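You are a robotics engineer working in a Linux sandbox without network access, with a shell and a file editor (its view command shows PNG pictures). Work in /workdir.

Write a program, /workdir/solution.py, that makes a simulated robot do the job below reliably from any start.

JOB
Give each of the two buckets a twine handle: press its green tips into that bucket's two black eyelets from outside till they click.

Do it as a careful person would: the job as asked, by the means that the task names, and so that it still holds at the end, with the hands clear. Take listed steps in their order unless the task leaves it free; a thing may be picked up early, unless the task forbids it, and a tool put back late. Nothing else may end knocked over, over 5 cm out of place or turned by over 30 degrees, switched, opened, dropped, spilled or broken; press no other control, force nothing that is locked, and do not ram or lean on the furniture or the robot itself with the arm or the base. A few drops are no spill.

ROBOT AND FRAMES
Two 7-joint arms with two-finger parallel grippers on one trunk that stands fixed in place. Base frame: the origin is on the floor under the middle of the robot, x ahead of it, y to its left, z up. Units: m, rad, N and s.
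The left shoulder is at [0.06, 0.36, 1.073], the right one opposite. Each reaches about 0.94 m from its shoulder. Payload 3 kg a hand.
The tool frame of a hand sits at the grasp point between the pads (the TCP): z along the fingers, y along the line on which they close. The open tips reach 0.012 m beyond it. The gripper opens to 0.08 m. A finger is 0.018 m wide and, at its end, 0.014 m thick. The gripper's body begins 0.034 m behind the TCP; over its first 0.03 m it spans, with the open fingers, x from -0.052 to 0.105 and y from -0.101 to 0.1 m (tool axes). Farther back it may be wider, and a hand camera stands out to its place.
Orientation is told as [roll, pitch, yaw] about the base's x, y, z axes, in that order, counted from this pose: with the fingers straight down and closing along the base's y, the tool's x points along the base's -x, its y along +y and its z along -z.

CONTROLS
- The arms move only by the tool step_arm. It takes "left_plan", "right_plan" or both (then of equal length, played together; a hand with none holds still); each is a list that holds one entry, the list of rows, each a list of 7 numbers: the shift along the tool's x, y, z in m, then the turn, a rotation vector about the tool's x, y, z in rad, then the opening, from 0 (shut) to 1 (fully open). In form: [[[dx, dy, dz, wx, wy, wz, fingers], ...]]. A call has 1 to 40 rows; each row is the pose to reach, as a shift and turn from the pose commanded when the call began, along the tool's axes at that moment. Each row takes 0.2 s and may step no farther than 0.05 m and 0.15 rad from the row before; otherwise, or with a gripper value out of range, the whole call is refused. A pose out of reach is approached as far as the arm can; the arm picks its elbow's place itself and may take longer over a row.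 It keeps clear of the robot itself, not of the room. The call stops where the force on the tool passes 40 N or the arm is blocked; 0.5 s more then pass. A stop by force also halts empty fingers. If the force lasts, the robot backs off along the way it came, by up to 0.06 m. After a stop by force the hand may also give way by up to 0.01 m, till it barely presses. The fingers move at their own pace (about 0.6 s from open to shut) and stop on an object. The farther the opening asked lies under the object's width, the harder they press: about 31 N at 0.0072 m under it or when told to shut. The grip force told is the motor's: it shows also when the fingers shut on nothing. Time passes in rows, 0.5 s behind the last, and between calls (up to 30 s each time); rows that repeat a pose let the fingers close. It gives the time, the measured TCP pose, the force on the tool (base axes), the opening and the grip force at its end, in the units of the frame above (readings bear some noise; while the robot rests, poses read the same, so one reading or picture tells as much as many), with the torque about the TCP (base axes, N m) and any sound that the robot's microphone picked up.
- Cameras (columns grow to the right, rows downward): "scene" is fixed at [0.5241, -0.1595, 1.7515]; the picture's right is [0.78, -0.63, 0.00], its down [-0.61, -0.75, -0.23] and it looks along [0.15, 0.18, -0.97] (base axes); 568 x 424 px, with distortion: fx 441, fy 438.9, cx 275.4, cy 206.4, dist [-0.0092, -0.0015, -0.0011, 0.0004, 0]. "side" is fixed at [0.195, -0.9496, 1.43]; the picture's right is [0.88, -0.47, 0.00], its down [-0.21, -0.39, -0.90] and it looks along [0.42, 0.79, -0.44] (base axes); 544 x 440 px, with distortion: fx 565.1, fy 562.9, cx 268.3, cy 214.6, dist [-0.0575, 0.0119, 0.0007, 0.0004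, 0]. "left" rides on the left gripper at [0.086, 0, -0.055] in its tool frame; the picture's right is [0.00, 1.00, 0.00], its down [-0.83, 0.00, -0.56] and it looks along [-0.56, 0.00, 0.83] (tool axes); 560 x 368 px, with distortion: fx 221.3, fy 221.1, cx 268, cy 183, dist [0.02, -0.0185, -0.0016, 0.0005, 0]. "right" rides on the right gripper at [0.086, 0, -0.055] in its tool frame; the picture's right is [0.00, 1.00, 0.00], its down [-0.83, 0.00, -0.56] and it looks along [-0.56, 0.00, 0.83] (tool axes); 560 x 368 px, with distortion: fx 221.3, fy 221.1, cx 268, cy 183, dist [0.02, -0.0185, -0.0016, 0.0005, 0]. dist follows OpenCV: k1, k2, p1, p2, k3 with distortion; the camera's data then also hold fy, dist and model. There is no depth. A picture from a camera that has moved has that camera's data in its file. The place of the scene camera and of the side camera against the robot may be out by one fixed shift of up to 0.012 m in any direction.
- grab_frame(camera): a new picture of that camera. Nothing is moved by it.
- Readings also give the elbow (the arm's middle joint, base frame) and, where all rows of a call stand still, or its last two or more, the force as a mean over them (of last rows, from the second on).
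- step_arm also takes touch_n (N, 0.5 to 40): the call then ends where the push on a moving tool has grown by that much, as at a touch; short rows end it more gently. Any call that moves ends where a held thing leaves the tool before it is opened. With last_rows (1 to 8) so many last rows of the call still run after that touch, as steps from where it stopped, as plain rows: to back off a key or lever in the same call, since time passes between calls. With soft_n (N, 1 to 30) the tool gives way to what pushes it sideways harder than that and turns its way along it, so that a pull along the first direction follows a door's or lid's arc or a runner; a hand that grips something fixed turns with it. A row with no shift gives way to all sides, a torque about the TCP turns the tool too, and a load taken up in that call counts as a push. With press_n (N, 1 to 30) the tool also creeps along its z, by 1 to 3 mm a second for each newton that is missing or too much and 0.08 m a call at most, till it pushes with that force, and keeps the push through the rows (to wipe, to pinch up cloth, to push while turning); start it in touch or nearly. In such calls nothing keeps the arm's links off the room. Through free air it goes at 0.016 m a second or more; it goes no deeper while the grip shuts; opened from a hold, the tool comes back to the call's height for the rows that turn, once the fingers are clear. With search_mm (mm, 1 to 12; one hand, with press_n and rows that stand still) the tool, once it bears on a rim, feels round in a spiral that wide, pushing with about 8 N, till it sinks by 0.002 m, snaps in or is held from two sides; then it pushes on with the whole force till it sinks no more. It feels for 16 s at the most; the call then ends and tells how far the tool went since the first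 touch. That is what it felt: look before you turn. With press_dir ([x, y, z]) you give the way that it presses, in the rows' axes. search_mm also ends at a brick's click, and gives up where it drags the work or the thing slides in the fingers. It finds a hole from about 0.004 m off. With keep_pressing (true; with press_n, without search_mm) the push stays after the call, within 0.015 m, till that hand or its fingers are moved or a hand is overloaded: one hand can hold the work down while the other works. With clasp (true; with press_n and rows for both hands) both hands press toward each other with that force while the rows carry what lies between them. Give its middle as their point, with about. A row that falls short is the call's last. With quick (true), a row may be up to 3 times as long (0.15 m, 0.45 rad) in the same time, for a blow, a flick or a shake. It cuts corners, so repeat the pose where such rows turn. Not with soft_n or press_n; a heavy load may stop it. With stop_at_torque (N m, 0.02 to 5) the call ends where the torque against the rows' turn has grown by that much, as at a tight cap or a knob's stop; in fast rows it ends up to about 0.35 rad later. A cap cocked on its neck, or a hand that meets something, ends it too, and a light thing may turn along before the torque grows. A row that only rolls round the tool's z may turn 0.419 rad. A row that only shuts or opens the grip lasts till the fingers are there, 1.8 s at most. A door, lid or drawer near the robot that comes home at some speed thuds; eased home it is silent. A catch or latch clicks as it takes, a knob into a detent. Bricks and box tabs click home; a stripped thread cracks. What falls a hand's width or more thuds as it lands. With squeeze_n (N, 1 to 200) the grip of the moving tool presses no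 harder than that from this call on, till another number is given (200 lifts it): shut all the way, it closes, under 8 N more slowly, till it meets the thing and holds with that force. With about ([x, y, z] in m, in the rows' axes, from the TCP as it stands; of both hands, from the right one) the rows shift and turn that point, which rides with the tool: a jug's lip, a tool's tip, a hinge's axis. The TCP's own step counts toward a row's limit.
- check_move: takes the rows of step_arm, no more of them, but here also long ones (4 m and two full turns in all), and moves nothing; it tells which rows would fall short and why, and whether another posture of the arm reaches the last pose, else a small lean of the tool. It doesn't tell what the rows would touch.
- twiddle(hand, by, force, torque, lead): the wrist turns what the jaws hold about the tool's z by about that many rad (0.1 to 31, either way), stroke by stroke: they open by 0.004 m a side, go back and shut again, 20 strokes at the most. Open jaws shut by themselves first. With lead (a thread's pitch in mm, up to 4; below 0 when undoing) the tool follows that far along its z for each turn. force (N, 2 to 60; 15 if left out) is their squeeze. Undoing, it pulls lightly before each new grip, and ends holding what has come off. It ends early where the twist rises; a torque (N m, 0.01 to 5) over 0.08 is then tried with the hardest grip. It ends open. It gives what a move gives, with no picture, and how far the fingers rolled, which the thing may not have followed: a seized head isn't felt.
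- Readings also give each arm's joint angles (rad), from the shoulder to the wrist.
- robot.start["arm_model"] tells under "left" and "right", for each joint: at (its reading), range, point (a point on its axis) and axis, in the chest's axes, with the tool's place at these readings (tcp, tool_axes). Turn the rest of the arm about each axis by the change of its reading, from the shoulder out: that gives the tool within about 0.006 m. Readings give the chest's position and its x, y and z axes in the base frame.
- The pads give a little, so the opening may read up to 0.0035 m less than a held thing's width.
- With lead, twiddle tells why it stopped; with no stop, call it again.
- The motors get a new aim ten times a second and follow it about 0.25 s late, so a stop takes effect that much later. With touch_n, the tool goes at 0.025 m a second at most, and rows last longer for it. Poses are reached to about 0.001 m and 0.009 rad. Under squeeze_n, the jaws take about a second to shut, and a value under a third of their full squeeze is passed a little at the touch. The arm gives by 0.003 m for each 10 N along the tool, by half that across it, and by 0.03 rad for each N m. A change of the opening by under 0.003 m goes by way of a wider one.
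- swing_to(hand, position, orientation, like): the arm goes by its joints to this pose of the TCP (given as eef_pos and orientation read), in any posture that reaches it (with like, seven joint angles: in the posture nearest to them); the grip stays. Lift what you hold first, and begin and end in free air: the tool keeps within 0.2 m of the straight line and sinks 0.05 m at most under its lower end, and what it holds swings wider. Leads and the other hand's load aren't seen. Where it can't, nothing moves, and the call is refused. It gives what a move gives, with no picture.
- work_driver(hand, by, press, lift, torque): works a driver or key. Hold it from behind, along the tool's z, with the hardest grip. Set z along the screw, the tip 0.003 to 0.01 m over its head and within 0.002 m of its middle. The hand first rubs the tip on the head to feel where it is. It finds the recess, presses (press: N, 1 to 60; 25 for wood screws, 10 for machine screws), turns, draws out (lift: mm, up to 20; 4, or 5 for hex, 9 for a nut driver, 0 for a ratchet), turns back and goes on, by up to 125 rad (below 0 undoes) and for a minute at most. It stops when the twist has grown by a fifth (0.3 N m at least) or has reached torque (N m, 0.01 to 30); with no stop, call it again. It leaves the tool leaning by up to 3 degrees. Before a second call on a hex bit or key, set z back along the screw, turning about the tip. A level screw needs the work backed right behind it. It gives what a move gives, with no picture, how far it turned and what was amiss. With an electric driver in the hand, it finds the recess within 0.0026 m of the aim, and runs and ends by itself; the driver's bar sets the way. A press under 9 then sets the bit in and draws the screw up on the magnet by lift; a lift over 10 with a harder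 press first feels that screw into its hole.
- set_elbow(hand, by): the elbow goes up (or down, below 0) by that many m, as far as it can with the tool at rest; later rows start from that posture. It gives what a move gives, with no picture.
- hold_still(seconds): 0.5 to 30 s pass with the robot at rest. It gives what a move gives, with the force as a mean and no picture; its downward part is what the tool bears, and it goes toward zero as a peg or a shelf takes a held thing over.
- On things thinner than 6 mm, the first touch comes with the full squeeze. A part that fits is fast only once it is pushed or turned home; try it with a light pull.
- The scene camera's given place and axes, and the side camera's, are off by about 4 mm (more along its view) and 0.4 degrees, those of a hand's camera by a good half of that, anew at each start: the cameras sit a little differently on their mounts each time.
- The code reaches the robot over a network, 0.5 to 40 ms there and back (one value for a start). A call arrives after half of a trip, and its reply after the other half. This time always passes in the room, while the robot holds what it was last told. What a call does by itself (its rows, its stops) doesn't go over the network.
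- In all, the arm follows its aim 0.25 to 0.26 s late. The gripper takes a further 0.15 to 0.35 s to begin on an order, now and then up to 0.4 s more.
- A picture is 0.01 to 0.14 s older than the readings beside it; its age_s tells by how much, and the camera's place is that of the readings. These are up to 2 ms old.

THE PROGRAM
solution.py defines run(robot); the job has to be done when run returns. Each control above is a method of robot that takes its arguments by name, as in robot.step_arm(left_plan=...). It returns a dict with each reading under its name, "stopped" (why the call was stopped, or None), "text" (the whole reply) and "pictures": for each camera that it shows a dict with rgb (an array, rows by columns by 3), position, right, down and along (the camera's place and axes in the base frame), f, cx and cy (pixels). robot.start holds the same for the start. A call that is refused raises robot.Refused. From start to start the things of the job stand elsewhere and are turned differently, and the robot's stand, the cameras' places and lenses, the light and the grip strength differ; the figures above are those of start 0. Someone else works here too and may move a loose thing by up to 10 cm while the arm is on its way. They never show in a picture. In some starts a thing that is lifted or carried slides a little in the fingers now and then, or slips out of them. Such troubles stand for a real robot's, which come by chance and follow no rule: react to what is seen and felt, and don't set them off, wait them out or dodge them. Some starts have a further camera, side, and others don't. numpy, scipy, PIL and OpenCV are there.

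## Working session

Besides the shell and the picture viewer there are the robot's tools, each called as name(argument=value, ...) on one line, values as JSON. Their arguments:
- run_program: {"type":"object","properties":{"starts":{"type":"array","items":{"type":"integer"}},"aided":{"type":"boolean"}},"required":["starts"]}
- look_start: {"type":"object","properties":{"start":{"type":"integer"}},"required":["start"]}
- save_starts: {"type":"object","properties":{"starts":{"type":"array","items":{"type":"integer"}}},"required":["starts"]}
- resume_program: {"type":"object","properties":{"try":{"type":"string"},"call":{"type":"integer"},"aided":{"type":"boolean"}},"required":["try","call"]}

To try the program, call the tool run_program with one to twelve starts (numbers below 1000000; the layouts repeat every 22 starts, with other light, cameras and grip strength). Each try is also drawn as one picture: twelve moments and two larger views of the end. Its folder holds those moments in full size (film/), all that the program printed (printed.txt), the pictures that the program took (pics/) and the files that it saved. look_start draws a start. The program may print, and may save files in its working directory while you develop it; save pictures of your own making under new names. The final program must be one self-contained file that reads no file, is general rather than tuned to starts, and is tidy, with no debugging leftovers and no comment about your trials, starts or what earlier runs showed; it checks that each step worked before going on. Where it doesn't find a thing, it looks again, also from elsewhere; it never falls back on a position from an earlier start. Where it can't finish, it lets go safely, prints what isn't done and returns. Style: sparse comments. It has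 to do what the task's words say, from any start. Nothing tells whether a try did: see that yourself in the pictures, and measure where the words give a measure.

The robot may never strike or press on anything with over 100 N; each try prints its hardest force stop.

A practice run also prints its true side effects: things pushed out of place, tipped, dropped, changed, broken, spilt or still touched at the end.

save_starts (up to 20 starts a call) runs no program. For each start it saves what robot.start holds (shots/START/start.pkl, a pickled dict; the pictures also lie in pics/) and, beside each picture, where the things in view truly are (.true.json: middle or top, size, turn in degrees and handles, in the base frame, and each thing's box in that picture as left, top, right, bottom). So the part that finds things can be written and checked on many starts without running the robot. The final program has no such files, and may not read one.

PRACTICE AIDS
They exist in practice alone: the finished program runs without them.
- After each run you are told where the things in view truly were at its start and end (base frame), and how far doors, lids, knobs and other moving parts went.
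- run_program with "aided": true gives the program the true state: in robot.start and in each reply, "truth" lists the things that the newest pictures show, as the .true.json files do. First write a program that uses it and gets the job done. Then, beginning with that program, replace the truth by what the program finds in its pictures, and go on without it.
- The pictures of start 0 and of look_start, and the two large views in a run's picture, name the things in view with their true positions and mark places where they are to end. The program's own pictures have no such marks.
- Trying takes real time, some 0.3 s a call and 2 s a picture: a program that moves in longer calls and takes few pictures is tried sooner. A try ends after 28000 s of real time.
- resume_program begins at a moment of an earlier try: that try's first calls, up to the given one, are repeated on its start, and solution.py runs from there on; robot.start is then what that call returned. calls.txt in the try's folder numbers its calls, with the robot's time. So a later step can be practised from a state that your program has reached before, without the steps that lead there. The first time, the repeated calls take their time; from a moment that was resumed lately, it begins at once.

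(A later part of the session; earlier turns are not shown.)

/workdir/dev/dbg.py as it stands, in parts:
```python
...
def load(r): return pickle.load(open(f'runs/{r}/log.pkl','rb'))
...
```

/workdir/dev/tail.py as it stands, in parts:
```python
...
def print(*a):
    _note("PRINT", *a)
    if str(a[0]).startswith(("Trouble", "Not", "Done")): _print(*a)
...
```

View /workdir/v/m.png

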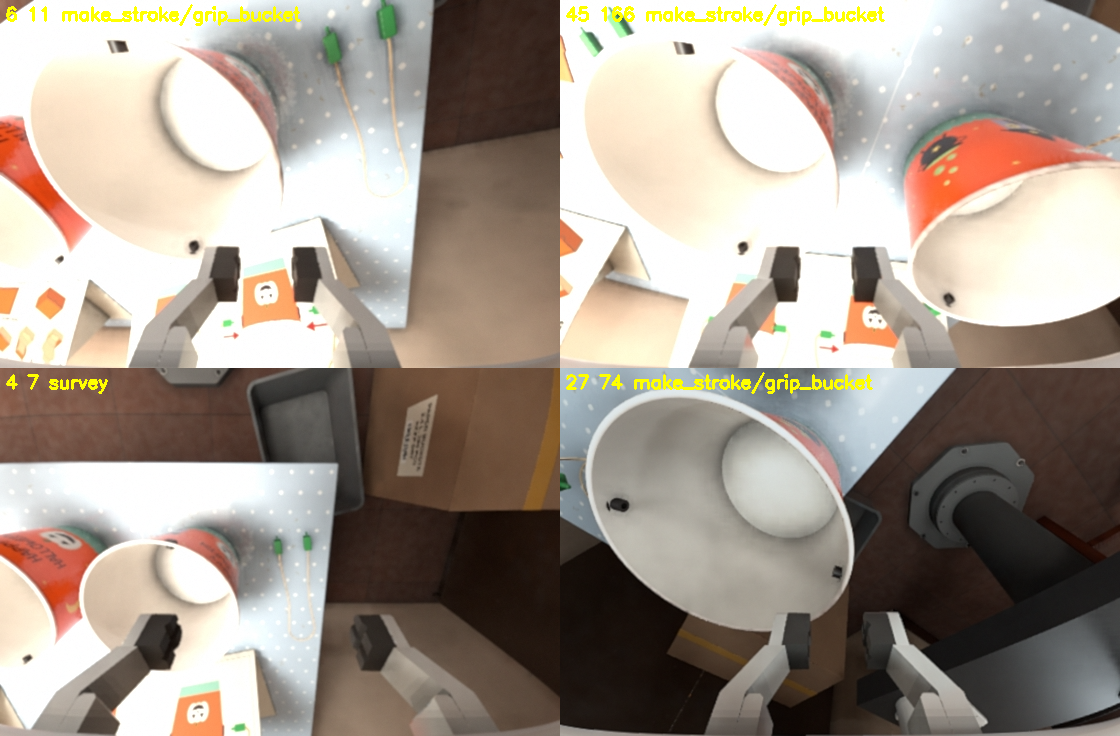

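```bash
cd /workdir; cat dev/t11.py; cat dev/t1.py | head -20
```

```text
exec(open('dev/dbg.py').read())
import json,time
def truth(s):
    t={}
    for c in('scene','side','left','right'):
        try:
            for th in json.load(open(f'shots/{s}/pics/000_{c}.true.json'))['things']: t[(th['name'],tuple(th['centre']))]=th
        except FileNotFoundError: pass
    return list(t.values())
SH=[];Q=[];E=[];A=[]
for s in [*range(22),*range(100,140)]:
    d=pickle.load(open(f'shots/{s}/start.pkl','rb'));vs=[];out=[];odd=False
    for h in HANDS:
        sh=camera_shift([View(d['pictures'][h],d[h+'_grip_width'])]);q=1;SH.append(sh);Q.append(q)
        out.append(f"{np.round(sh*1000,1)} {q:.2f}"); odd|=q<0.6 or np.abs(sh).max()>0.006
        vs.append(View(d['pictures'][h],d[h+'_grip_width'],sh))
    B=[t for t in truth(s) if 'bucket' in t['name']]
    rims=find_rims(vs); odd|=len(rims)!=2
    for c in rims:
        b=min(B,key=lambda b:length(b['centre'][:2]-c[:2]));a=eyelet_angle(vs,c)
        e=(c[:2]-b['centre'][:2])*1000; da=None if a is None else round(wrap(a/DEG-b['yaw']+135,180),1); E.append(length(e)); odd|=length(e)>5 or da is None or abs(da)>5
        out.append(f"{np.round(e,1)} {da}")
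    if odd: print(s,' | '.join(out))
print(np.mean(SH,0)*1000,np.std(SH,0)*1000,np.percentile(Q,[0,5,50]),np.percentile(E,[50,90,100]))
import sys,pickle,json,time;sys.path.insert(0,'dev')
from p1_vision import *
def truth(s):
    t={}
    for c in('scene','side','left','right'):
        try:
            for th in json.load(open(f'shots/{s}/pics/000_{c}.true.json'))['things']: t[(th['name'],tuple(th['centre']))]=th
        except FileNotFoundError: pass
    return list(t.values())
if __name__=='__main__':
  SH=[]
  for s in range(22):
    d=pickle.load(open(f'shots/{s}/start.pkl','rb'));t0=time.time()
    vs=[];out=[]
    for h in HANDS:
        sh,q=camera_shift([View(d['pictures'][h],d[h+'_grip_width'])]);SH.append(sh)
        out.append(f"{np.round(sh*1000,1)} {q:.2f}")
        vs.append(View(d['pictures'][h],d[h+'_grip_width'],sh))
    t1=time.time()
    B=[t for t in truth(s) if 'bucket' in t['name']]
```

save_starts(starts=[212,1000,1001,1002,1003,1004,1005,1006,1007,1008,1009,1010,1011,1012,1013,1014,1015,1016,1017,1018])

```text
shots/212: start.pkl, pics/000_scene.true.json, pics/000_right.true.json, pics/000_left.true.json, pics/000_side.true.json
shots/1000: start.pkl, pics/000_scene.true.json, pics/000_right.true.json, pics/000_left.true.json, pics/000_side.true.json
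shots/1001: start.pkl, pics/000_scene.true.json, pics/000_right.true.json, pics/000_left.true.json, pics/000_side.true.json
shots/1002: start.pkl, pics/000_scene.true.json, pics/000_right.true.json, pics/000_left.true.json, pics/000_side.true.json
shots/1003: start.pkl, pics/000_scene.true.json, pics/000_right.true.json, pics/000_left.true.json, pics/000_side.true.json
shots/1004: start.pkl, pics/000_scene.true.json, pics/000_right.true.json, pics/000_left.true.json, pics/000_side.true.json
shots/1005: start.pkl, pics/000_scene.true.json, pics/000_right.true.json, pics/000_left.true.json, pics/000_side.true.json
shots/1006: start.pkl, pics/000_scene.true.json, pics/000_right.true.json, pics/000_left.true.json, pics/000_side.true.json
shots/1007: start.pkl, pics/000_scene.true.json, pics/000_right.true.json, pics/000_left.true.json, pics/000_side.true.json
shots/1008: start.pkl, pics/000_scene.true.json, pics/000_right.true.json, pics/000_left.true.json, pics/000_side.true.json
shots/1009: start.pkl, pics/000_scene.true.json, pics/000_right.true.json, pics/000_left.true.json, pics/000_side.true.json
shots/1010: start.pkl, pics/000_scene.true.json, pics/000_right.true.json, pics/000_left.true.json, pics/000_side.true.json
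shots/1011: start.pkl, pics/000_scene.true.json, pics/000_right.true.json, pics/000_left.true.json, pics/000_side.true.json
shots/1012: start.pkl, pics/000_scene.true.json, pics/000_right.true.json, pics/000_left.true.json, pics/000_side.true.json
shots/1013: start.pkl, pics/000_scene.true.json, pics/000_right.true.json, pics/000_left.true.json, pics/000_side.true.json
shots/1014: start.pkl, pics/000_scene.true.json, pics/000_right.true.json, pics/000_left.true.json, pics/000_side.true.json
shots/1015: start.pkl, pics/000_scene.true.json, pics/000_right.true.json, pics/000_left.true.json, pics/000_side.true.json
shots/1016: start.pkl, pics/000_scene.true.json, pics/000_right.true.json, pics/000_left.true.json, pics/000_side.true.json
shots/1017: start.pkl, pics/000_scene.true.json, pics/000_right.true.json, pics/000_left.true.json, pics/000_side.true.json
shots/1018: start.pkl, pics/000_scene.true.json, pics/000_right.true.json, pics/000_left.true.json, pics/000_side.true.json
```

save_starts(starts=[1019,1020,1021,1022,1023,1024,1025,1026,1027,1028,1029,1030,1031,1032,1033,1034,1035,1036,1037,1038])

```text
shots/1019: start.pkl, pics/000_scene.true.json, pics/000_right.true.json, pics/000_left.true.json, pics/000_side.true.json
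shots/1020: start.pkl, pics/000_scene.true.json, pics/000_right.true.json, pics/000_left.true.json, pics/000_side.true.json
shots/1021: start.pkl, pics/000_scene.true.json, pics/000_right.true.json, pics/000_left.true.json, pics/000_side.true.json
shots/1022: start.pkl, pics/000_scene.true.json, pics/000_right.true.json, pics/000_left.true.json, pics/000_side.true.json
shots/1023: start.pkl, pics/000_scene.true.json, pics/000_right.true.json, pics/000_left.true.json, pics/000_side.true.json
shots/1024: start.pkl, pics/000_scene.true.json, pics/000_right.true.json, pics/000_left.true.json, pics/000_side.true.json
shots/1025: start.pkl, pics/000_scene.true.json, pics/000_right.true.json, pics/000_left.true.json, pics/000_side.true.json
shots/1026: start.pkl, pics/000_scene.true.json, pics/000_right.true.json, pics/000_left.true.json, pics/000_side.true.json
shots/1027: start.pkl, pics/000_scene.true.json, pics/000_right.true.json, pics/000_left.true.json, pics/000_side.true.json
shots/1028: start.pkl, pics/000_scene.true.json, pics/000_right.true.json, pics/000_left.true.json, pics/000_side.true.json
shots/1029: start.pkl, pics/000_scene.true.json, pics/000_right.true.json, pics/000_left.true.json, pics/000_side.true.json
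shots/1030: start.pkl, pics/000_scene.true.json, pics/000_right.true.json, pics/000_left.true.json, pics/000_side.true.json
shots/1031: start.pkl, pics/000_scene.true.json, pics/000_right.true.json, pics/000_left.true.json, pics/000_side.true.json
shots/1032: start.pkl, pics/000_scene.true.json, pics/000_right.true.json, pics/000_left.true.json, pics/000_side.true.json
shots/1033: start.pkl, pics/000_scene.true.json, pics/000_right.true.json, pics/000_left.true.json, pics/000_side.true.json
shots/1034: start.pkl, pics/000_scene.true.json, pics/000_right.true.json, pics/000_left.true.json, pics/000_side.true.json
shots/1035: start.pkl, pics/000_scene.true.json, pics/000_right.true.json, pics/000_left.true.json, pics/000_side.true.json
shots/1036: start.pkl, pics/000_scene.true.json, pics/000_right.true.json, pics/000_left.true.json, pics/000_side.true.json
shots/1037: start.pkl, pics/000_scene.true.json, pics/000_right.true.json, pics/000_left.true.json, pics/000_side.true.json
shots/1038: start.pkl, pics/000_scene.true.json, pics/000_right.true.json, pics/000_left.true.json, pics/000_side.true.json
```

save_starts(starts=[1039,1040,1041,1042,1043,1044,1045,1046,1047,1048,1049,1050,1051,1052,1053,1054,1055,1056,1057,1058])

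```text
shots/1039: start.pkl, pics/000_scene.true.json, pics/000_right.true.json, pics/000_left.true.json, pics/000_side.true.json
shots/1040: start.pkl, pics/000_scene.true.json, pics/000_right.true.json, pics/000_left.true.json, pics/000_side.true.json
shots/1041: start.pkl, pics/000_scene.true.json, pics/000_right.true.json, pics/000_left.true.json, pics/000_side.true.json
shots/1042: start.pkl, pics/000_scene.true.json, pics/000_right.true.json, pics/000_left.true.json, pics/000_side.true.json
shots/1043: start.pkl, pics/000_scene.true.json, pics/000_right.true.json, pics/000_left.true.json, pics/000_side.true.json
shots/1044: start.pkl, pics/000_scene.true.json, pics/000_right.true.json, pics/000_left.true.json, pics/000_side.true.json
shots/1045: start.pkl, pics/000_scene.true.json, pics/000_right.true.json, pics/000_left.true.json, pics/000_side.true.json
shots/1046: start.pkl, pics/000_scene.true.json, pics/000_right.true.json, pics/000_left.true.json, pics/000_side.true.json
shots/1047: start.pkl, pics/000_scene.true.json, pics/000_right.true.json, pics/000_left.true.json, pics/000_side.true.json
shots/1048: start.pkl, pics/000_scene.true.json, pics/000_right.true.json, pics/000_left.true.json, pics/000_side.true.json
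shots/1049: start.pkl, pics/000_scene.true.json, pics/000_right.true.json, pics/000_left.true.json, pics/000_side.true.json
shots/1050: start.pkl, pics/000_scene.true.json, pics/000_right.true.json, pics/000_left.true.json, pics/000_side.true.json
shots/1051: start.pkl, pics/000_scene.true.json, pics/000_right.true.json, pics/000_left.true.json, pics/000_side.true.json
shots/1052: start.pkl, pics/000_scene.true.json, pics/000_right.true.json, pics/000_left.true.json, pics/000_side.true.json
shots/1053: start.pkl, pics/000_scene.true.json, pics/000_right.true.json, pics/000_left.true.json, pics/000_side.true.json
shots/1054: start.pkl, pics/000_scene.true.json, pics/000_right.true.json, pics/000_left.true.json, pics/000_side.true.json
shots/1055: start.pkl, pics/000_scene.true.json, pics/000_right.true.json, pics/000_left.true.json, pics/000_side.true.json
shots/1056: start.pkl, pics/000_scene.true.json, pics/000_right.true.json, pics/000_left.true.json, pics/000_side.true.json
shots/1057: start.pkl, pics/000_scene.true.json, pics/000_right.true.json, pics/000_left.true.json, pics/000_side.true.json
shots/1058: start.pkl, pics/000_scene.true.json, pics/000_right.true.json, pics/000_left.true.json, pics/000_side.true.json
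```

```bash
cd /workdir && cat > dev/expo.py <<'E'
"""exposure, colour cast, blur and grain of the hand cameras at the saved starts"""
import glob,pickle,numpy as np,cv2
rows=[]
for f in glob.glob('shots/*/start.pkl'):
    s=int(f.split('/')[1]);d=pickle.load(open(f,'rb'))
    for h in('left','right'):
        im=np.asarray(d['pictures'][h]['rgb']).astype(np.float32);g=im.mean(2)
        hand=im[345:,200:360].mean((0,1))
        hi=g-cv2.GaussianBlur(g,(0,0),1)
        rows.append((s,h,(im.min(2)>250).mean(),np.percentile(g,90),np.log(hand[0]/hand[2]),np.log(hand[1]/np.sqrt(hand[0]*hand[2])),np.median(np.abs(hi)),np.percentile(np.abs(hi),99.5)/np.percentile(g,90)))
for k,name in enumerate(['saturated','p90','red/blue','green','grain','sharp'],2):
    r=sorted(rows,key=lambda r:r[k]);f=lambda r:f"{r[0]}{r[1][0]}:{r[k]:.3g}"
    print(name,'low',*map(f,r[:5]),'| med %.3g |'%r[len(r)//2][k],'high',*map(f,r[-7:]))
E
python3 dev/expo.py
```

```text
saturated low 3l:0 3r:0 1039r:0 134r:0 1040r:0 | med 0 | high 122r:0.105 1015r:0.106 129r:0.117 14r:0.12 138r:0.122 212l:0.135 107r:0.233
p90 low 101l:124 117l:137 136l:137 1053l:147 1037l:149 | med 205 | high 1015r:254 122r:254 138r:254 14r:254 129r:254 212l:254 107r:255
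red/blue low 1007r:-0.0859 1008r:0.0312 107r:0.0412 17r:0.0433 1000r:0.0533 | med 0.203 | high 1011l:0.38 6r:0.392 138l:0.413 1056r:0.417 11l:0.419 122l:0.54 1053l:0.652
green low 1053l:-0.0546 1019r:-0.0435 122l:-0.0414 9l:-0.04 132r:-0.038 | med -0.00325 | high 1035l:0.0295 1007r:0.0295 133r:0.0296 1028r:0.0308 127r:0.0312 1055r:0.0328 1017r:0.0346
grain low 1043l:0.489 110l:0.491 11l:0.492 101l:0.493 1011l:0.494 | med 0.587 | high 1014r:0.685 131r:0.686 1025r:0.692 1057r:0.694 106r:0.711 132r:0.735 1012r:0.74
sharp low 133r:0.0543 1043l:0.0551 100r:0.0556 129r:0.0571 135r:0.0582 | med 0.102 | high 12l:0.161 1012l:0.161 124l:0.161 1025r:0.162 16r:0.171 1057r:0.183 106r:0.187
```

```bash
cd /workdir && wc -l dev/p?_*.py && cat dev/p1_vision.py
```

```text
  529 dev/p1_vision.py
  347 dev/p2_plan.py
  102 dev/p3_arms.py
  412 dev/p4_job.py
 1390 total
"""Fit a twine handle to each of two paper buckets.

One hand holds a bucket by the rim and turns it on the table, so that an eyelet faces
the other hand, which presses a tip into it until it clicks.
"""
import itertools
from collections import namedtuple
from contextlib import contextmanager
from dataclasses import dataclass, field, replace

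import cv2
import numpy as np
from scipy import ndimage
from scipy.optimize import linear_sum_assignment, minimize
from scipy.spatial.transform import Rotation

HANDS = ("left", "right")
OTHER = {"left": "right", "right": "left"}
UP = np.array([0.0, 0.0, 1.0])
DEG = np.pi / 180
TOOL_DOWN = np.diag([-1.0, 1.0, -1.0])

CAMERA_PLACE = np.array([0.0857, 0.0, -0.0545])
CAMERA_AXES = np.array([[0.0, 1.0, 0.0], [-0.8268, 0.0, -0.5625], [-0.5625, 0.0, 0.8268]])

TABLE_Z, FARTHEST_X = 0.74, 0.92
RIM_Z, RIM_R, BEAD_R, FOOT_R = TABLE_Z + 0.1424, 0.0857, 0.0016, 0.067
EYELET_Z, EYELET_R = TABLE_Z + 0.130, 0.0845
BLOCK_LENGTH, BLOCK_WIDTH, BLOCK_ROUND, PIN_LENGTH, PIN_R = 0.022, 0.012, 0.0015, 0.009, 0.0016
TIP_Z = TABLE_Z + BLOCK_WIDTH / 2
FLIP_SHIFT = 0.001
PALE_GREEN, SURE_GREEN = 0.1, 0.15


def heading(angle):
    angle = np.asarray(angle, float)
    return np.stack([np.cos(angle), np.sin(angle), np.zeros_like(angle)], -1)


def azimuth(vector):
    return np.arctan2(vector[..., 1], vector[..., 0])


def wrap(angle, period=2 * np.pi):
    return (angle + period / 2) % period - period / 2


def length(vector):
    return np.linalg.norm(vector, axis=-1)


def unit(vector):
    return vector / np.maximum(length(vector), 1e-9)[..., None]


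def at_height(point, z):
    point = np.asarray(point, float)
    return np.stack([point[..., 0], point[..., 1], np.full_like(point[..., 0], z)], -1)


def eyelet_point(place, eyelet, radius):
    """A point on the axis of an eyelet of a bucket at place (x, y, azimuth of eyelet 0)."""
    return at_height(place, EYELET_Z) + radius * heading(place[..., 2] + eyelet * np.pi)


def refine(cost, start, steps):
    """Downhill search from start; steps give the scale of each variable."""
    start, steps = np.asarray(start, float), np.asarray(steps, float)
    simplex = np.vstack([np.zeros(len(start)), np.eye(len(start))])
    found = minimize(lambda v: cost(start + v * steps), simplex[0], method="Nelder-Mead",
                     options={"initial_simplex": simplex, "xatol": 0.03, "fatol": np.inf})
    return start + found.x * steps, found.fun


@dataclass(eq=False)
class Bucket:
    """Its eyelets are counted in half turns from angle, so the count also tells how a twine is wound."""
    centre: np.ndarray
    angle: float
    filled: list = field(default_factory=list)
    handled_from: np.ndarray = None

    @property
    def home(self):
        return self.place if self.handled_from is None else self.handled_from

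    @property
    def place(self):
        return np.array([self.centre[0], self.centre[1], self.angle])

    @property
    def at_home(self):
        offset = self.place - self.home
        return length(offset[:2]) < 0.043 and abs(wrap(offset[2])) < 24 * DEG

    def seated_tips(self):
        return [eyelet_point(self.place, eyelet, EYELET_R + BLOCK_LENGTH / 2) for eyelet in self.filled]


@dataclass(eq=False)
class Tip:
    """A tip lying on the table: the middle of its block, the azimuth of its pin, and how sure that end is."""
    centre: np.ndarray
    angle: float
    evidence: float = 0.0

    @property
    def sure(self):
        return self.evidence > 0.12

    def flipped(self):
        return Tip(self.centre + FLIP_SHIFT * heading(self.angle), wrap(self.angle + np.pi), -self.evidence)

    def update(self, seen):
        """Takes over a new sighting; if the tip has kept its place, the evidence of both counts."""
        if length(seen.centre - self.centre) < 0.012 and abs(wrap(seen.angle - self.angle, np.pi)) < 30 * DEG:
            seen.evidence += min(self.evidence, 0.5) * np.sign(np.cos(seen.angle - self.angle))
        seen = seen if seen.evidence >= 0 else seen.flipped()
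        self.centre, self.angle, self.evidence = seen.centre, seen.angle, seen.evidence


# ---------------------------------------------------------------- vision

class View:
    """A picture with its camera; a hand's camera is corrected by shift (tool axes)."""

    def __init__(self, picture, opening=None, shift=np.zeros(3)):
        self.rgb = np.asarray(picture["rgb"], np.float32)
        self.axes = np.array([picture[k] for k in ("right", "down", "along")], float)
        self.origin = np.array(picture["position"], float)
        self.focal = np.array([picture["f"], picture.get("fy", picture["f"])])
        self.middle = np.array([picture["cx"], picture["cy"]])
        self.dist = np.array(picture.get("dist", np.zeros(5)), float)
        self.opening = opening
        self.clear = np.ones(self.rgb.shape[:2], np.float32)
        if opening is not None:
            self.tool = self.axes.T @ CAMERA_AXES
            self.tcp = self.origin - self.tool @ CAMERA_PLACE
            self.origin = self.origin + self.tool @ shift
            self.mask_hand()
        self.smooth = cv2.GaussianBlur(self.rgb, (0, 0), 0.7)
        red, green, blue = np.moveaxis(self.smooth, 2, 0)
        self.red = np.ascontiguousarray(red)
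        self.green = (green - np.maximum(red, blue)) / (green + 12)
        self.twine = ndimage.binary_dilation((red > green) & (green > 1.25 * blue))
        patches = ndimage.binary_opening(self.green > PALE_GREEN)
        self.patches = patches | (ndimage.binary_closing(patches, np.ones((7, 7))) & self.twine)

    def mask_hand(self):
        half = self.opening / 2
        boxes = [((-0.009, 0.009), (half - 0.001, half + 0.014), (-0.006, 0.0105)),
                 ((-0.010, 0.010), (half + 0.006, half + 0.024), (-0.04, -0.012))]
        for side in (-1, 1):
            pad, shank = [np.array(list(itertools.product(*box))) * [1, side, 1] for box in boxes]
            for part in (pad, np.vstack([shank, pad[np.abs(pad[:, 1]) > half]])):
                outline = cv2.convexHull(self.project(self.from_tool(part)).round().astype(np.int32))
                cv2.fillConvexPoly(self.clear, outline, 0)
        self.clear[int(self.middle[1] + 0.72 * self.focal[1]):] = 0

    def from_tool(self, points):
        return self.tcp + points @ self.tool.T

    def project(self, points):
        local = (points - self.origin) @ self.axes.T
        depth = np.maximum(local[..., 2], length(local[..., :2]) / 3 + 1e-9)
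        x, y = local[..., 0] / depth, local[..., 1] / depth
        k1, k2, p1, p2, k3 = self.dist
        r2 = np.minimum(x * x + y * y, 2.6)
        gain = 1 + r2 * (k1 + r2 * (k2 + r2 * k3))
        bent = np.stack([x * gain + 2 * p1 * x * y + p2 * (r2 + 2 * x * x),
                         y * gain + 2 * p2 * x * y + p1 * (r2 + 2 * y * y)], -1)
        return bent * self.focal + self.middle

    def ray(self, pixel):
        matrix = np.array([[self.focal[0], 0, self.middle[0]], [0, self.focal[1], self.middle[1]], [0, 0, 1]])
        flat = cv2.undistortPoints(np.array([[pixel]], float), matrix, self.dist).ravel()
        return unit(np.append(flat, 1) @ self.axes)

    def on_plane(self, pixel, z):
        ray = self.ray(pixel)
        return self.origin + ray * (z - self.origin[2]) / min(ray[2], -1e-3)

    def sample(self, image, points):
        pixels = self.project(points).astype(np.float32)
        rows = pixels if pixels.ndim == 3 else pixels.reshape(1, -1, 2)
        values = cv2.remap(image, rows, None, cv2.INTER_LINEAR)
        return values.reshape(pixels.shape[:-1] + image.shape[2:])

    def sees(self, points, buckets=()):
        seen = self.sample(self.clear, points) > 0.99
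        for bucket, z in itertools.product(buckets, np.linspace(TABLE_Z + 0.007, RIM_Z, 10)):
            share = (z - points[..., 2]) / (self.origin[2] - points[..., 2] + 1e-9)
            crossing = points + share[..., None] * (self.origin - points)
            inside = length((crossing - bucket.centre)[..., :2]) < wall_radius(z) + 0.002
            seen &= ~(inside & (share > 0) & (share < 1))
        return seen


def wall_radius(z):
    return FOOT_R + (RIM_R - FOOT_R) * np.clip((z - TABLE_Z) / (RIM_Z - TABLE_Z), 0, 1)


def camera_shift(views):
    """How far a hand's camera sits off its stated place, from the outline of the dark pads."""
    edges = [((9, -0.5, 9.4), (9, 8, 9.4), (0, 0, 1)), ((9, 9.1, 8.5), (9, 9.1, -4), (0, 1, 0)),
             ((6, 8.1, -5.4), (-8, 8.4, -5), (0, 1, 0)), ((-9, 7.5, -5), (-9, 1, -5), (-1, 0, -1)),
             ((-9, 0.35, -4), (-9, 0.35, 1), (0, -1, 0))]
    probes = []
    for view in views:
        pairs = [(np.linspace(a, b, 8) + np.multiply.outer([-0.5, 0.5], unit(np.array(out)))[:, None])
                 for a, b, out in edges]
        pairs = np.concatenate(pairs, 1) / 1000 + [0, view.opening / 2, 0]
        points = view.from_tool(np.concatenate([pairs, pairs * [1, -1, 1]], 1))
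        probes.append((view, np.log(view.smooth.mean(2) + 15), points))

    def cost(shifts):
        contrasts = []
        for view, image, points in probes:
            inner, outer = (view.sample(image, side - (shifts @ view.tool.T)[..., None, :]) for side in points)
            contrasts.append(np.tanh(1.5 * (outer - inner)).mean(-1))
        return -np.mean(contrasts, 0)

    across, along = np.arange(-10, 11) * 0.0008, np.arange(-9, 10) * 0.0016
    starts = np.array(list(itertools.product(across, across, along))) @ CAMERA_AXES
    return min((refine(cost, start, [0.001] * 3) for start in starts[np.argsort(cost(starts))[:4]]),
               key=lambda found: found[1])[0]


def table_grid(z, cell):
    x, y = np.meshgrid(np.arange(0.36, 1.06, cell), np.arange(-0.66, 0.66, cell), indexing="ij")
    return np.stack([x, y, np.full_like(x, z)], -1)


def rim_match(view, centre):
    """Edge strength along the rim's bead, and which of its points are in view."""
    around = np.linspace(0, 2 * np.pi, 120, endpoint=False)
    points = at_height(centre, RIM_Z) + RIM_R * heading(around)
    across = unit(np.cross(heading(around + np.pi / 2), points - view.origin))
    step = length(points - view.origin)[:, None] / view.focal[0] * 0.8
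    probes = np.stack([points + across * (side * BEAD_R + way * step) for side in (-1, 1) for way in (-1, 1)])
    colours = np.sqrt(view.sample(view.smooth, probes) + 5)
    edges = np.tanh(length(colours[1::2] - colours[::2]) / 2.5)
    outer_is_second = np.sum(across * heading(around), 1) > 0
    outer, inner = np.where(outer_is_second, edges[::-1], edges)
    resolved = np.clip(BEAD_R / step[:, 0] - 1.2, 0, 1)
    return (outer + resolved * inner) / (1 + resolved), view.sees(points)


def looks_like_bucket(views, centre):
    """A pale mouth above an orange wall."""
    around = np.linspace(0, 2 * np.pi, 36, endpoint=False)
    pale, orange = [], []
    for view in views:
        mouth = at_height(centre, RIM_Z) + 0.072 * heading(around)
        wall = at_height(centre, RIM_Z - 0.03) + wall_radius(RIM_Z - 0.03) * heading(around)
        facing = np.sum(unit(view.origin - wall) * (heading(around) - 0.13 * UP), 1) > 0.25
        red, green, blue = view.sample(view.smooth, mouth)[view.sees(mouth)].T
        pale.extend((green > 0.72 * red) & (blue < 1.12 * red) & (red > 45))
        red, green, blue = view.sample(view.smooth, wall)[view.sees(wall) & facing].T
        orange.extend(green < 0.78 * red)
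    return len(pale) > 12 and np.mean(pale) > 0.7 and (len(orange) < 4 or np.mean(orange) > 0.45)


def steepest_sight(views, centre):
    """Sine of the steepest angle at which a camera looks down on the rim."""
    return max(unit(view.origin - at_height(centre, RIM_Z))[2] for view in views)


def find_rims(views, cell=0.0025):
    """Centres of the buckets' rims, best first."""
    grid = table_grid(RIM_Z, cell)
    offset = np.arange(-38, 39) * cell
    spot = offset[:, None] + 1j * offset[None]
    ring = np.exp(-0.5 * ((np.abs(spot) - RIM_R) / 0.003) ** 2)
    kernel = ring / ring.sum() * np.exp(2j * np.angle(spot))
    votes = np.zeros(grid.shape[:2])
    for view in views:
        flat = np.sqrt(view.sample(view.smooth, grid) + 5)
        slope = cv2.Sobel(flat, cv2.CV_32F, 0, 1) + 1j * cv2.Sobel(flat, cv2.CV_32F, 1, 0)
        doubled = (slope ** 2).sum(2) / ((np.abs(slope) ** 2).sum(2) + 12)
        doubled *= ndimage.binary_erosion(view.sees(grid), iterations=2)
        votes += sum(cv2.filter2D(np.ascontiguousarray(part(doubled)), -1, np.ascontiguousarray(part(kernel)),
                                  borderType=cv2.BORDER_CONSTANT) for part in (np.real, np.imag))
    peaks = (votes == ndimage.maximum_filter(votes, 13)) & (votes > 0.15) & (grid[..., 0] < FARTHEST_X)
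    found = []
    for rough in grid[peaks][np.argsort(-votes[peaks])][:8]:
        centre = fit_rim(views, rough)
        if (centre is not None and steepest_sight(views, centre) > 0.43 and looks_like_bucket(views, centre)
                and all(length(centre - other) > 1.9 * RIM_R for other in found)):
            found.append(centre)
    return found


def fit_rim(views, rough):
    """Centre of the bucket that stands within a few millimetres of rough, or None."""
    def cost(xy):
        return -sum((strength * seen).sum() for strength, seen in (rim_match(v, xy) for v in views))

    starts = [rough[:2] + step for step in itertools.product(np.linspace(-0.004, 0.004, 5), repeat=2)]
    centre = at_height(refine(cost, min(starts, key=cost), [0.001, 0.001])[0], TABLE_Z)
    strengths = np.concatenate([s[seen] for s, seen in (rim_match(v, centre) for v in views)])
    return centre if len(strengths) >= 40 and strengths.mean() > 0.37 else None


def eyelet_angle(views, centre):
    """Azimuth of the line through the two eyelets (within half a turn), or None."""
    around = np.arange(720) * 0.5 * DEG
    middle, outward = at_height(centre, EYELET_Z), heading(around)
    score = np.zeros(720)
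    for view in views:
        sleeve, flange = middle + (EYELET_R - 0.0055) * outward, middle + EYELET_R * outward
        over_rim = sleeve + (view.origin - sleeve) * (RIM_Z - EYELET_Z) / max(view.origin[2] - EYELET_Z, 1e-3)
        parts = [(sleeve, length((over_rim - centre)[:, :2]) < RIM_R - 0.004),
                 (flange, np.sum(unit(view.origin - flange) * outward, 1) > 0.3)]
        for points, open_to_view in parts:
            red, seen = view.sample(view.red, points), view.sees(points)
            beside = np.minimum(np.roll(red, 17), np.roll(red, -17))
            seen &= np.roll(seen, 17) & np.roll(seen, -17) & open_to_view
            score += seen * np.clip((beside - red) / (beside + 20) - 0.1, 0, 1)
    score = ndimage.uniform_filter1d(score[:360] + score[360:], 7, mode="wrap")
    peak = score.argmax()
    if score[peak] < 0.25:
        return None
    near = np.arange(peak - 14, peak + 15)
    return wrap(np.average(near, weights=np.maximum(score[near % 360] - score[peak] / 3, 0)) * 0.5 * DEG, np.pi)


def find_hole(view, centre, angle):
    """The eyelet's hole as seen from outside: dark, in a pale ring, on a dark flange."""
    around = np.linspace(0, 2 * np.pi, 20, endpoint=False)
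    circle = np.outer(np.cos(around), heading(angle + np.pi / 2)) + np.outer(np.sin(around), UP)
    rings = np.multiply.outer([0.0009, 0.0027, 0.0042, 0.0058, 0.0082], circle)
    image = np.log(view.red + 12)

    def place(offset):
        return at_height(centre, EYELET_Z + offset[1]) + EYELET_R * heading(angle + offset[0] / EYELET_R)

    def cost(offset):
        points = place(offset) + rings
        hole, sink, flange, edge, wall = view.sample(image, points)
        seen = view.sees(points[-1]) & (view.sample(view.green, points[-1]) < 0.1)
        rounded = np.tanh(3 * (sink - hole)).mean() + np.tanh(3 * (sink - flange)).mean()
        return -(rounded + (np.tanh(1.5 * (wall - edge)) * seen).sum() / max(seen.sum(), 8)) / 3

    starts = itertools.product(np.arange(-0.007, 0.0071, 0.001), np.arange(-0.005, 0.0051, 0.001))
    offset, value = refine(cost, min(starts, key=cost), [0.0005, 0.0005])
    return place(offset) if value < -0.3 else None


def tip_outline(view, centre, axes):
    """Projected points of the block and of the pin; axes are the pin's direction and two sides."""
    half = np.array([BLOCK_LENGTH, BLOCK_WIDTH, BLOCK_WIDTH]) / 2
    signs = np.array(list(itertools.product((-1, 1), repeat=3)))
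    block = np.vstack([signs * (half - 0.0006 * (1 - keep)) for keep in np.eye(3)])
    ball = unit(np.vstack([signs, np.eye(3), -np.eye(3)])) * PIN_R
    pin = np.vstack([ball + [half[0] + reach, 0, 0] for reach in (0, PIN_LENGTH - PIN_R)])
    return [view.project(centre + part @ axes) for part in (block, pin)]


def tip_misfit(view, near):
    """A function that tells how badly a tip at (centre, axes) matches the green patch at near."""
    reach = int(view.focal[0] * 0.034 / ((near - view.origin) @ view.axes[2])) + 3
    column, row = view.project(near).round().astype(int)
    left, top = max(column - reach, 0), max(row - reach, 0)
    window = np.s_[top:max(row + reach, 1), left:max(column + reach, 1)]
    rgb, clear = view.smooth[window], view.clear[window]
    labels, _ = ndimage.label(view.patches[window])
    if not labels.any():
        return None
    rows, columns = np.nonzero(labels)
    nearest = np.argmin(np.hypot(rows + top - row, columns + left - column))
    core = labels == labels[rows[nearest], columns[nearest]]
    chroma = rgb[..., 1] - (rgb[..., 0] + rgb[..., 2]) / 2
    level = np.maximum(ndimage.maximum_filter(chroma, 5), 0.6 * np.median(chroma[core]))
    around = ndimage.binary_dilation(core, iterations=5)
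    inside = ndimage.binary_erosion(core, iterations=2) & (view.green[window] > SURE_GREEN)
    patch = np.maximum(np.clip(chroma / level * 1.15 - 0.08, 0, 1) * around, inside)
    covered = view.twine[window] & core & (view.green[window] < SURE_GREEN)
    clear = clear * ~(ndimage.binary_dilation((labels > 0) & ~around, iterations=2) | covered)

    def misfit(centre, axes):
        canvas = np.zeros((4 * patch.shape[0], 4 * patch.shape[1]), np.uint8)
        for part in tip_outline(view, centre, axes):
            corners = ((part - [left, top] + 0.5) * 4 - 0.5) * 16
            cv2.fillConvexPoly(canvas, cv2.convexHull(corners.round().astype(np.int32)), 255, cv2.LINE_8, 4)
        drawn = cv2.resize(canvas, patch.shape[::-1], interpolation=cv2.INTER_AREA) / 255
        return np.sum(clear * (cv2.GaussianBlur(drawn, (0, 0), 0.9) - patch) ** 2) / np.sum(patch)

    return misfit


def tip_axes(angle, pitch=0.0):
    along = np.cos(pitch) * heading(angle) + np.sin(pitch) * UP
    return np.array([along, heading(angle + np.pi / 2), np.cross(along, heading(angle + np.pi / 2))])


def fit_tip(view, near):
    """The tip that lies flat at about near, or None."""
    misfit = tip_misfit(view, near)
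    if misfit is None:
        return None

    def cost(pose):
        return misfit(at_height(pose, TIP_Z), tip_axes(pose[2]))

    steps = [0.002, 0.002, 0.25]
    line = min(np.arange(0, np.pi, np.pi / 8), key=lambda angle: cost([*near[:2], angle]))
    fits = [refine(cost, [*near[:2], angle], steps) for angle in (line, line + np.pi)]
    (pose, value), (_, rival) = sorted(fits, key=lambda fit: fit[1])
    if value > 0.25:
        return None
    return Tip(at_height(pose, TIP_Z), wrap(pose[2]), np.log(rival / value))


def held_tip(view):
    """The pin's end of the held tip (tool axes) and the hand's lean that makes it level, or None.

    The block may have slid and pitched between the pads; its two ends show against the bucket's wall.
    """
    eye = (view.origin - view.tcp) @ view.tool

    def on_block(along, up, above, lean):
        along, up = along + TIP_GRIP_BACK, up + above - TIP_AXIS_BELOW
        return np.stack(np.broadcast_arrays(-along * np.cos(lean) - up * np.sin(lean), 0,
                                            along * np.sin(lean) - up * np.cos(lean)), -1)

    def end_angles(above, lean):
        along, up = BLOCK_LENGTH / 2 - BLOCK_ROUND, BLOCK_WIDTH / 2 - BLOCK_ROUND
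        corners = [on_block(way * along, way * up, above, lean) - eye for way in (1, -1)]
        return np.array([np.arctan2(corner[..., 2], -corner[..., 0]) - way * BLOCK_ROUND / length(corner)
                         for way, corner in zip((1, -1), corners)])

    spacing, span = 0.002, 7
    angles = end_angles(0, TIP_LEAN).mean() + np.arange(-120, 121) * spacing
    fan = eye * [1, 0, 1] + 0.107 * np.stack([-np.cos(angles), 0 * angles, np.sin(angles)], 1)
    strips = view.sample(view.smooth, view.from_tool(fan + np.linspace([0, -0.004, 0], [0, 0.004, 0], 9)[:, None]))
    hues = np.log((strips[..., 1] + 8) / (strips[..., 0] + 8))
    greenest = np.argsort(hues, 0)[4:]
    colours = np.take_along_axis(strips, greenest[..., None], 0).mean(0)
    hue = np.take_along_axis(hues, greenest, 0).mean(0)
    step = ndimage.gaussian_filter1d(hue, 3, order=1) / 0.1
    above, lean = np.meshgrid(np.arange(-0.007, 0.005, 0.0002), TIP_LEAN + np.arange(-26, 27) * DEG)
    far, near = np.rint((end_angles(above, lean) - angles[0]) / spacing).astype(int)
    wall = np.cumsum(hue < -0.45)
    score = (step[far] - step[near] - 0.5 * ((lean - TIP_LEAN) / (25 * DEG)) ** 2
             - 0.05 * (wall[near - 4] - wall[far + 4]))
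    ends = far.flat[score.argmax()], near.flat[score.argmax()]
    if score.max() < 0.6 or hue[ends[0]:ends[1]].max() < 0.25:
        return None
    seen = []
    for end in ends:
        before, change = colours[end - span], colours[end + span] - colours[end - span]
        share = np.clip((colours[end - span + 1:end + span] - before) @ change / (change @ change), 0, 1)
        seen.append(angles[end + span] - (share.sum() + 0.5) * spacing)

    def cost(seat):
        return np.sum(((end_angles(*seat) - seen) / 0.0023) ** 2) + 1.5 * abs(seat[1] - TIP_LEAN) / DEG

    (above, lean), _ = refine(cost, [0, TIP_LEAN], [0.001, 0.05])
    return on_block(BLOCK_LENGTH / 2 + PIN_LENGTH, 0, above, lean), lean


def shows_tip(view, point):
    """Whether there is a tip's green at this point."""
    offsets = np.array(list(itertools.product(np.linspace(-0.01, 0.01, 9), repeat=2))) @ view.axes[:2]
    return np.mean(view.sample(view.green, point + offsets) > 0.2) > 0.08


def green_spots(view, buckets, table, aloft):
    """Places on the table where the picture shows a green patch of a tip's size, other than the tips aloft."""
    labels, _ = ndimage.label(view.patches)
    spots = []
    for index, window in enumerate(ndimage.find_objects(labels), 1):
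        rows, columns = np.nonzero(labels[window] == index)
        if len(rows) < 8 or view.green[window][rows, columns].max() < SURE_GREEN:
            continue
        spot = view.on_plane((columns.mean() + window[1].start, rows.mean() + window[0].start), TIP_Z)
        sight = spot - view.origin
        area = len(rows) * (sight @ view.axes[2]) ** 3 / length(sight) / view.focal.prod()
        if (1.1e-4 < area < 8e-4 and table.inside(spot) > -0.01 and table.card_gap(spot) > 0
                and view.sees(spot + 0.006 * heading(np.arange(4) * np.pi / 2), buckets).all()
                and all(length(np.cross(point - view.origin, unit(sight))) > 0.02 for point in aloft)):
            spots.append(spot)
    return spots


class Table:
    """Map of the table top: how far a point is from its edges and from the cards at its back."""
    CELL = 0.005

    def __init__(self, views, buckets):
        grid = table_grid(TABLE_Z, self.CELL)
        self.corner = grid[0, 0, :2]
        from_bucket = np.min([length(grid - bucket.centre) for bucket in buckets], 0)
        seen, bright, warm = np.zeros((3, *grid.shape[:2]))
        for view in views:
            visible = view.sees(grid, buckets)
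            rgb = view.sample(cv2.medianBlur(view.rgb, 5), grid) + 1
            beside = visible & (from_bucket > 0.1) & (from_bucket < 0.16)
            if beside.sum() < 50:
                continue
            level, tint = rgb.max(2), np.log(rgb[..., 0] / rgb[..., 2])
            lit = level > 0.55 * np.median(level[beside])
            seen += visible
            bright += visible & lit
            warm += visible & lit & (tint > np.median(tint[beside]) + 0.10) & (rgb[..., 1] > 0.8 * rgb[..., 0])
        top = ndimage.binary_opening((2 * bright > seen) | (from_bucket < FOOT_R), iterations=2)
        labels, _ = ndimage.label(top)
        top = np.isin(labels, labels[from_bucket < 0.02])
        outline = cv2.convexHull(np.argwhere(top)[:, ::-1].astype(np.int32))
        top = cv2.fillConvexPoly(np.zeros(top.shape, np.uint8), outline, 1) > 0
        behind = grid[..., 0] > min(bucket.centre[0] for bucket in buckets) + RIM_R
        card = ndimage.binary_opening(top & behind & (2 * warm > seen), iterations=1)
        card = np.maximum.accumulate(card, 0)
        card[-1] = True
        distance = ndimage.distance_transform_edt
        self.edge_map = (distance(top) - distance(~top)) * self.CELL
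        self.card_map = distance(~card) * self.CELL

    def lookup(self, image, points):
        index = np.rint((points[..., :2] - self.corner) / self.CELL).astype(int)
        index = np.clip(index, 0, np.array(image.shape) - 1)
        return image[index[..., 0], index[..., 1]]

    def inside(self, points):
        return self.lookup(self.edge_map, points)

    def card_gap(self, points):
        return self.lookup(self.card_map, points)
```

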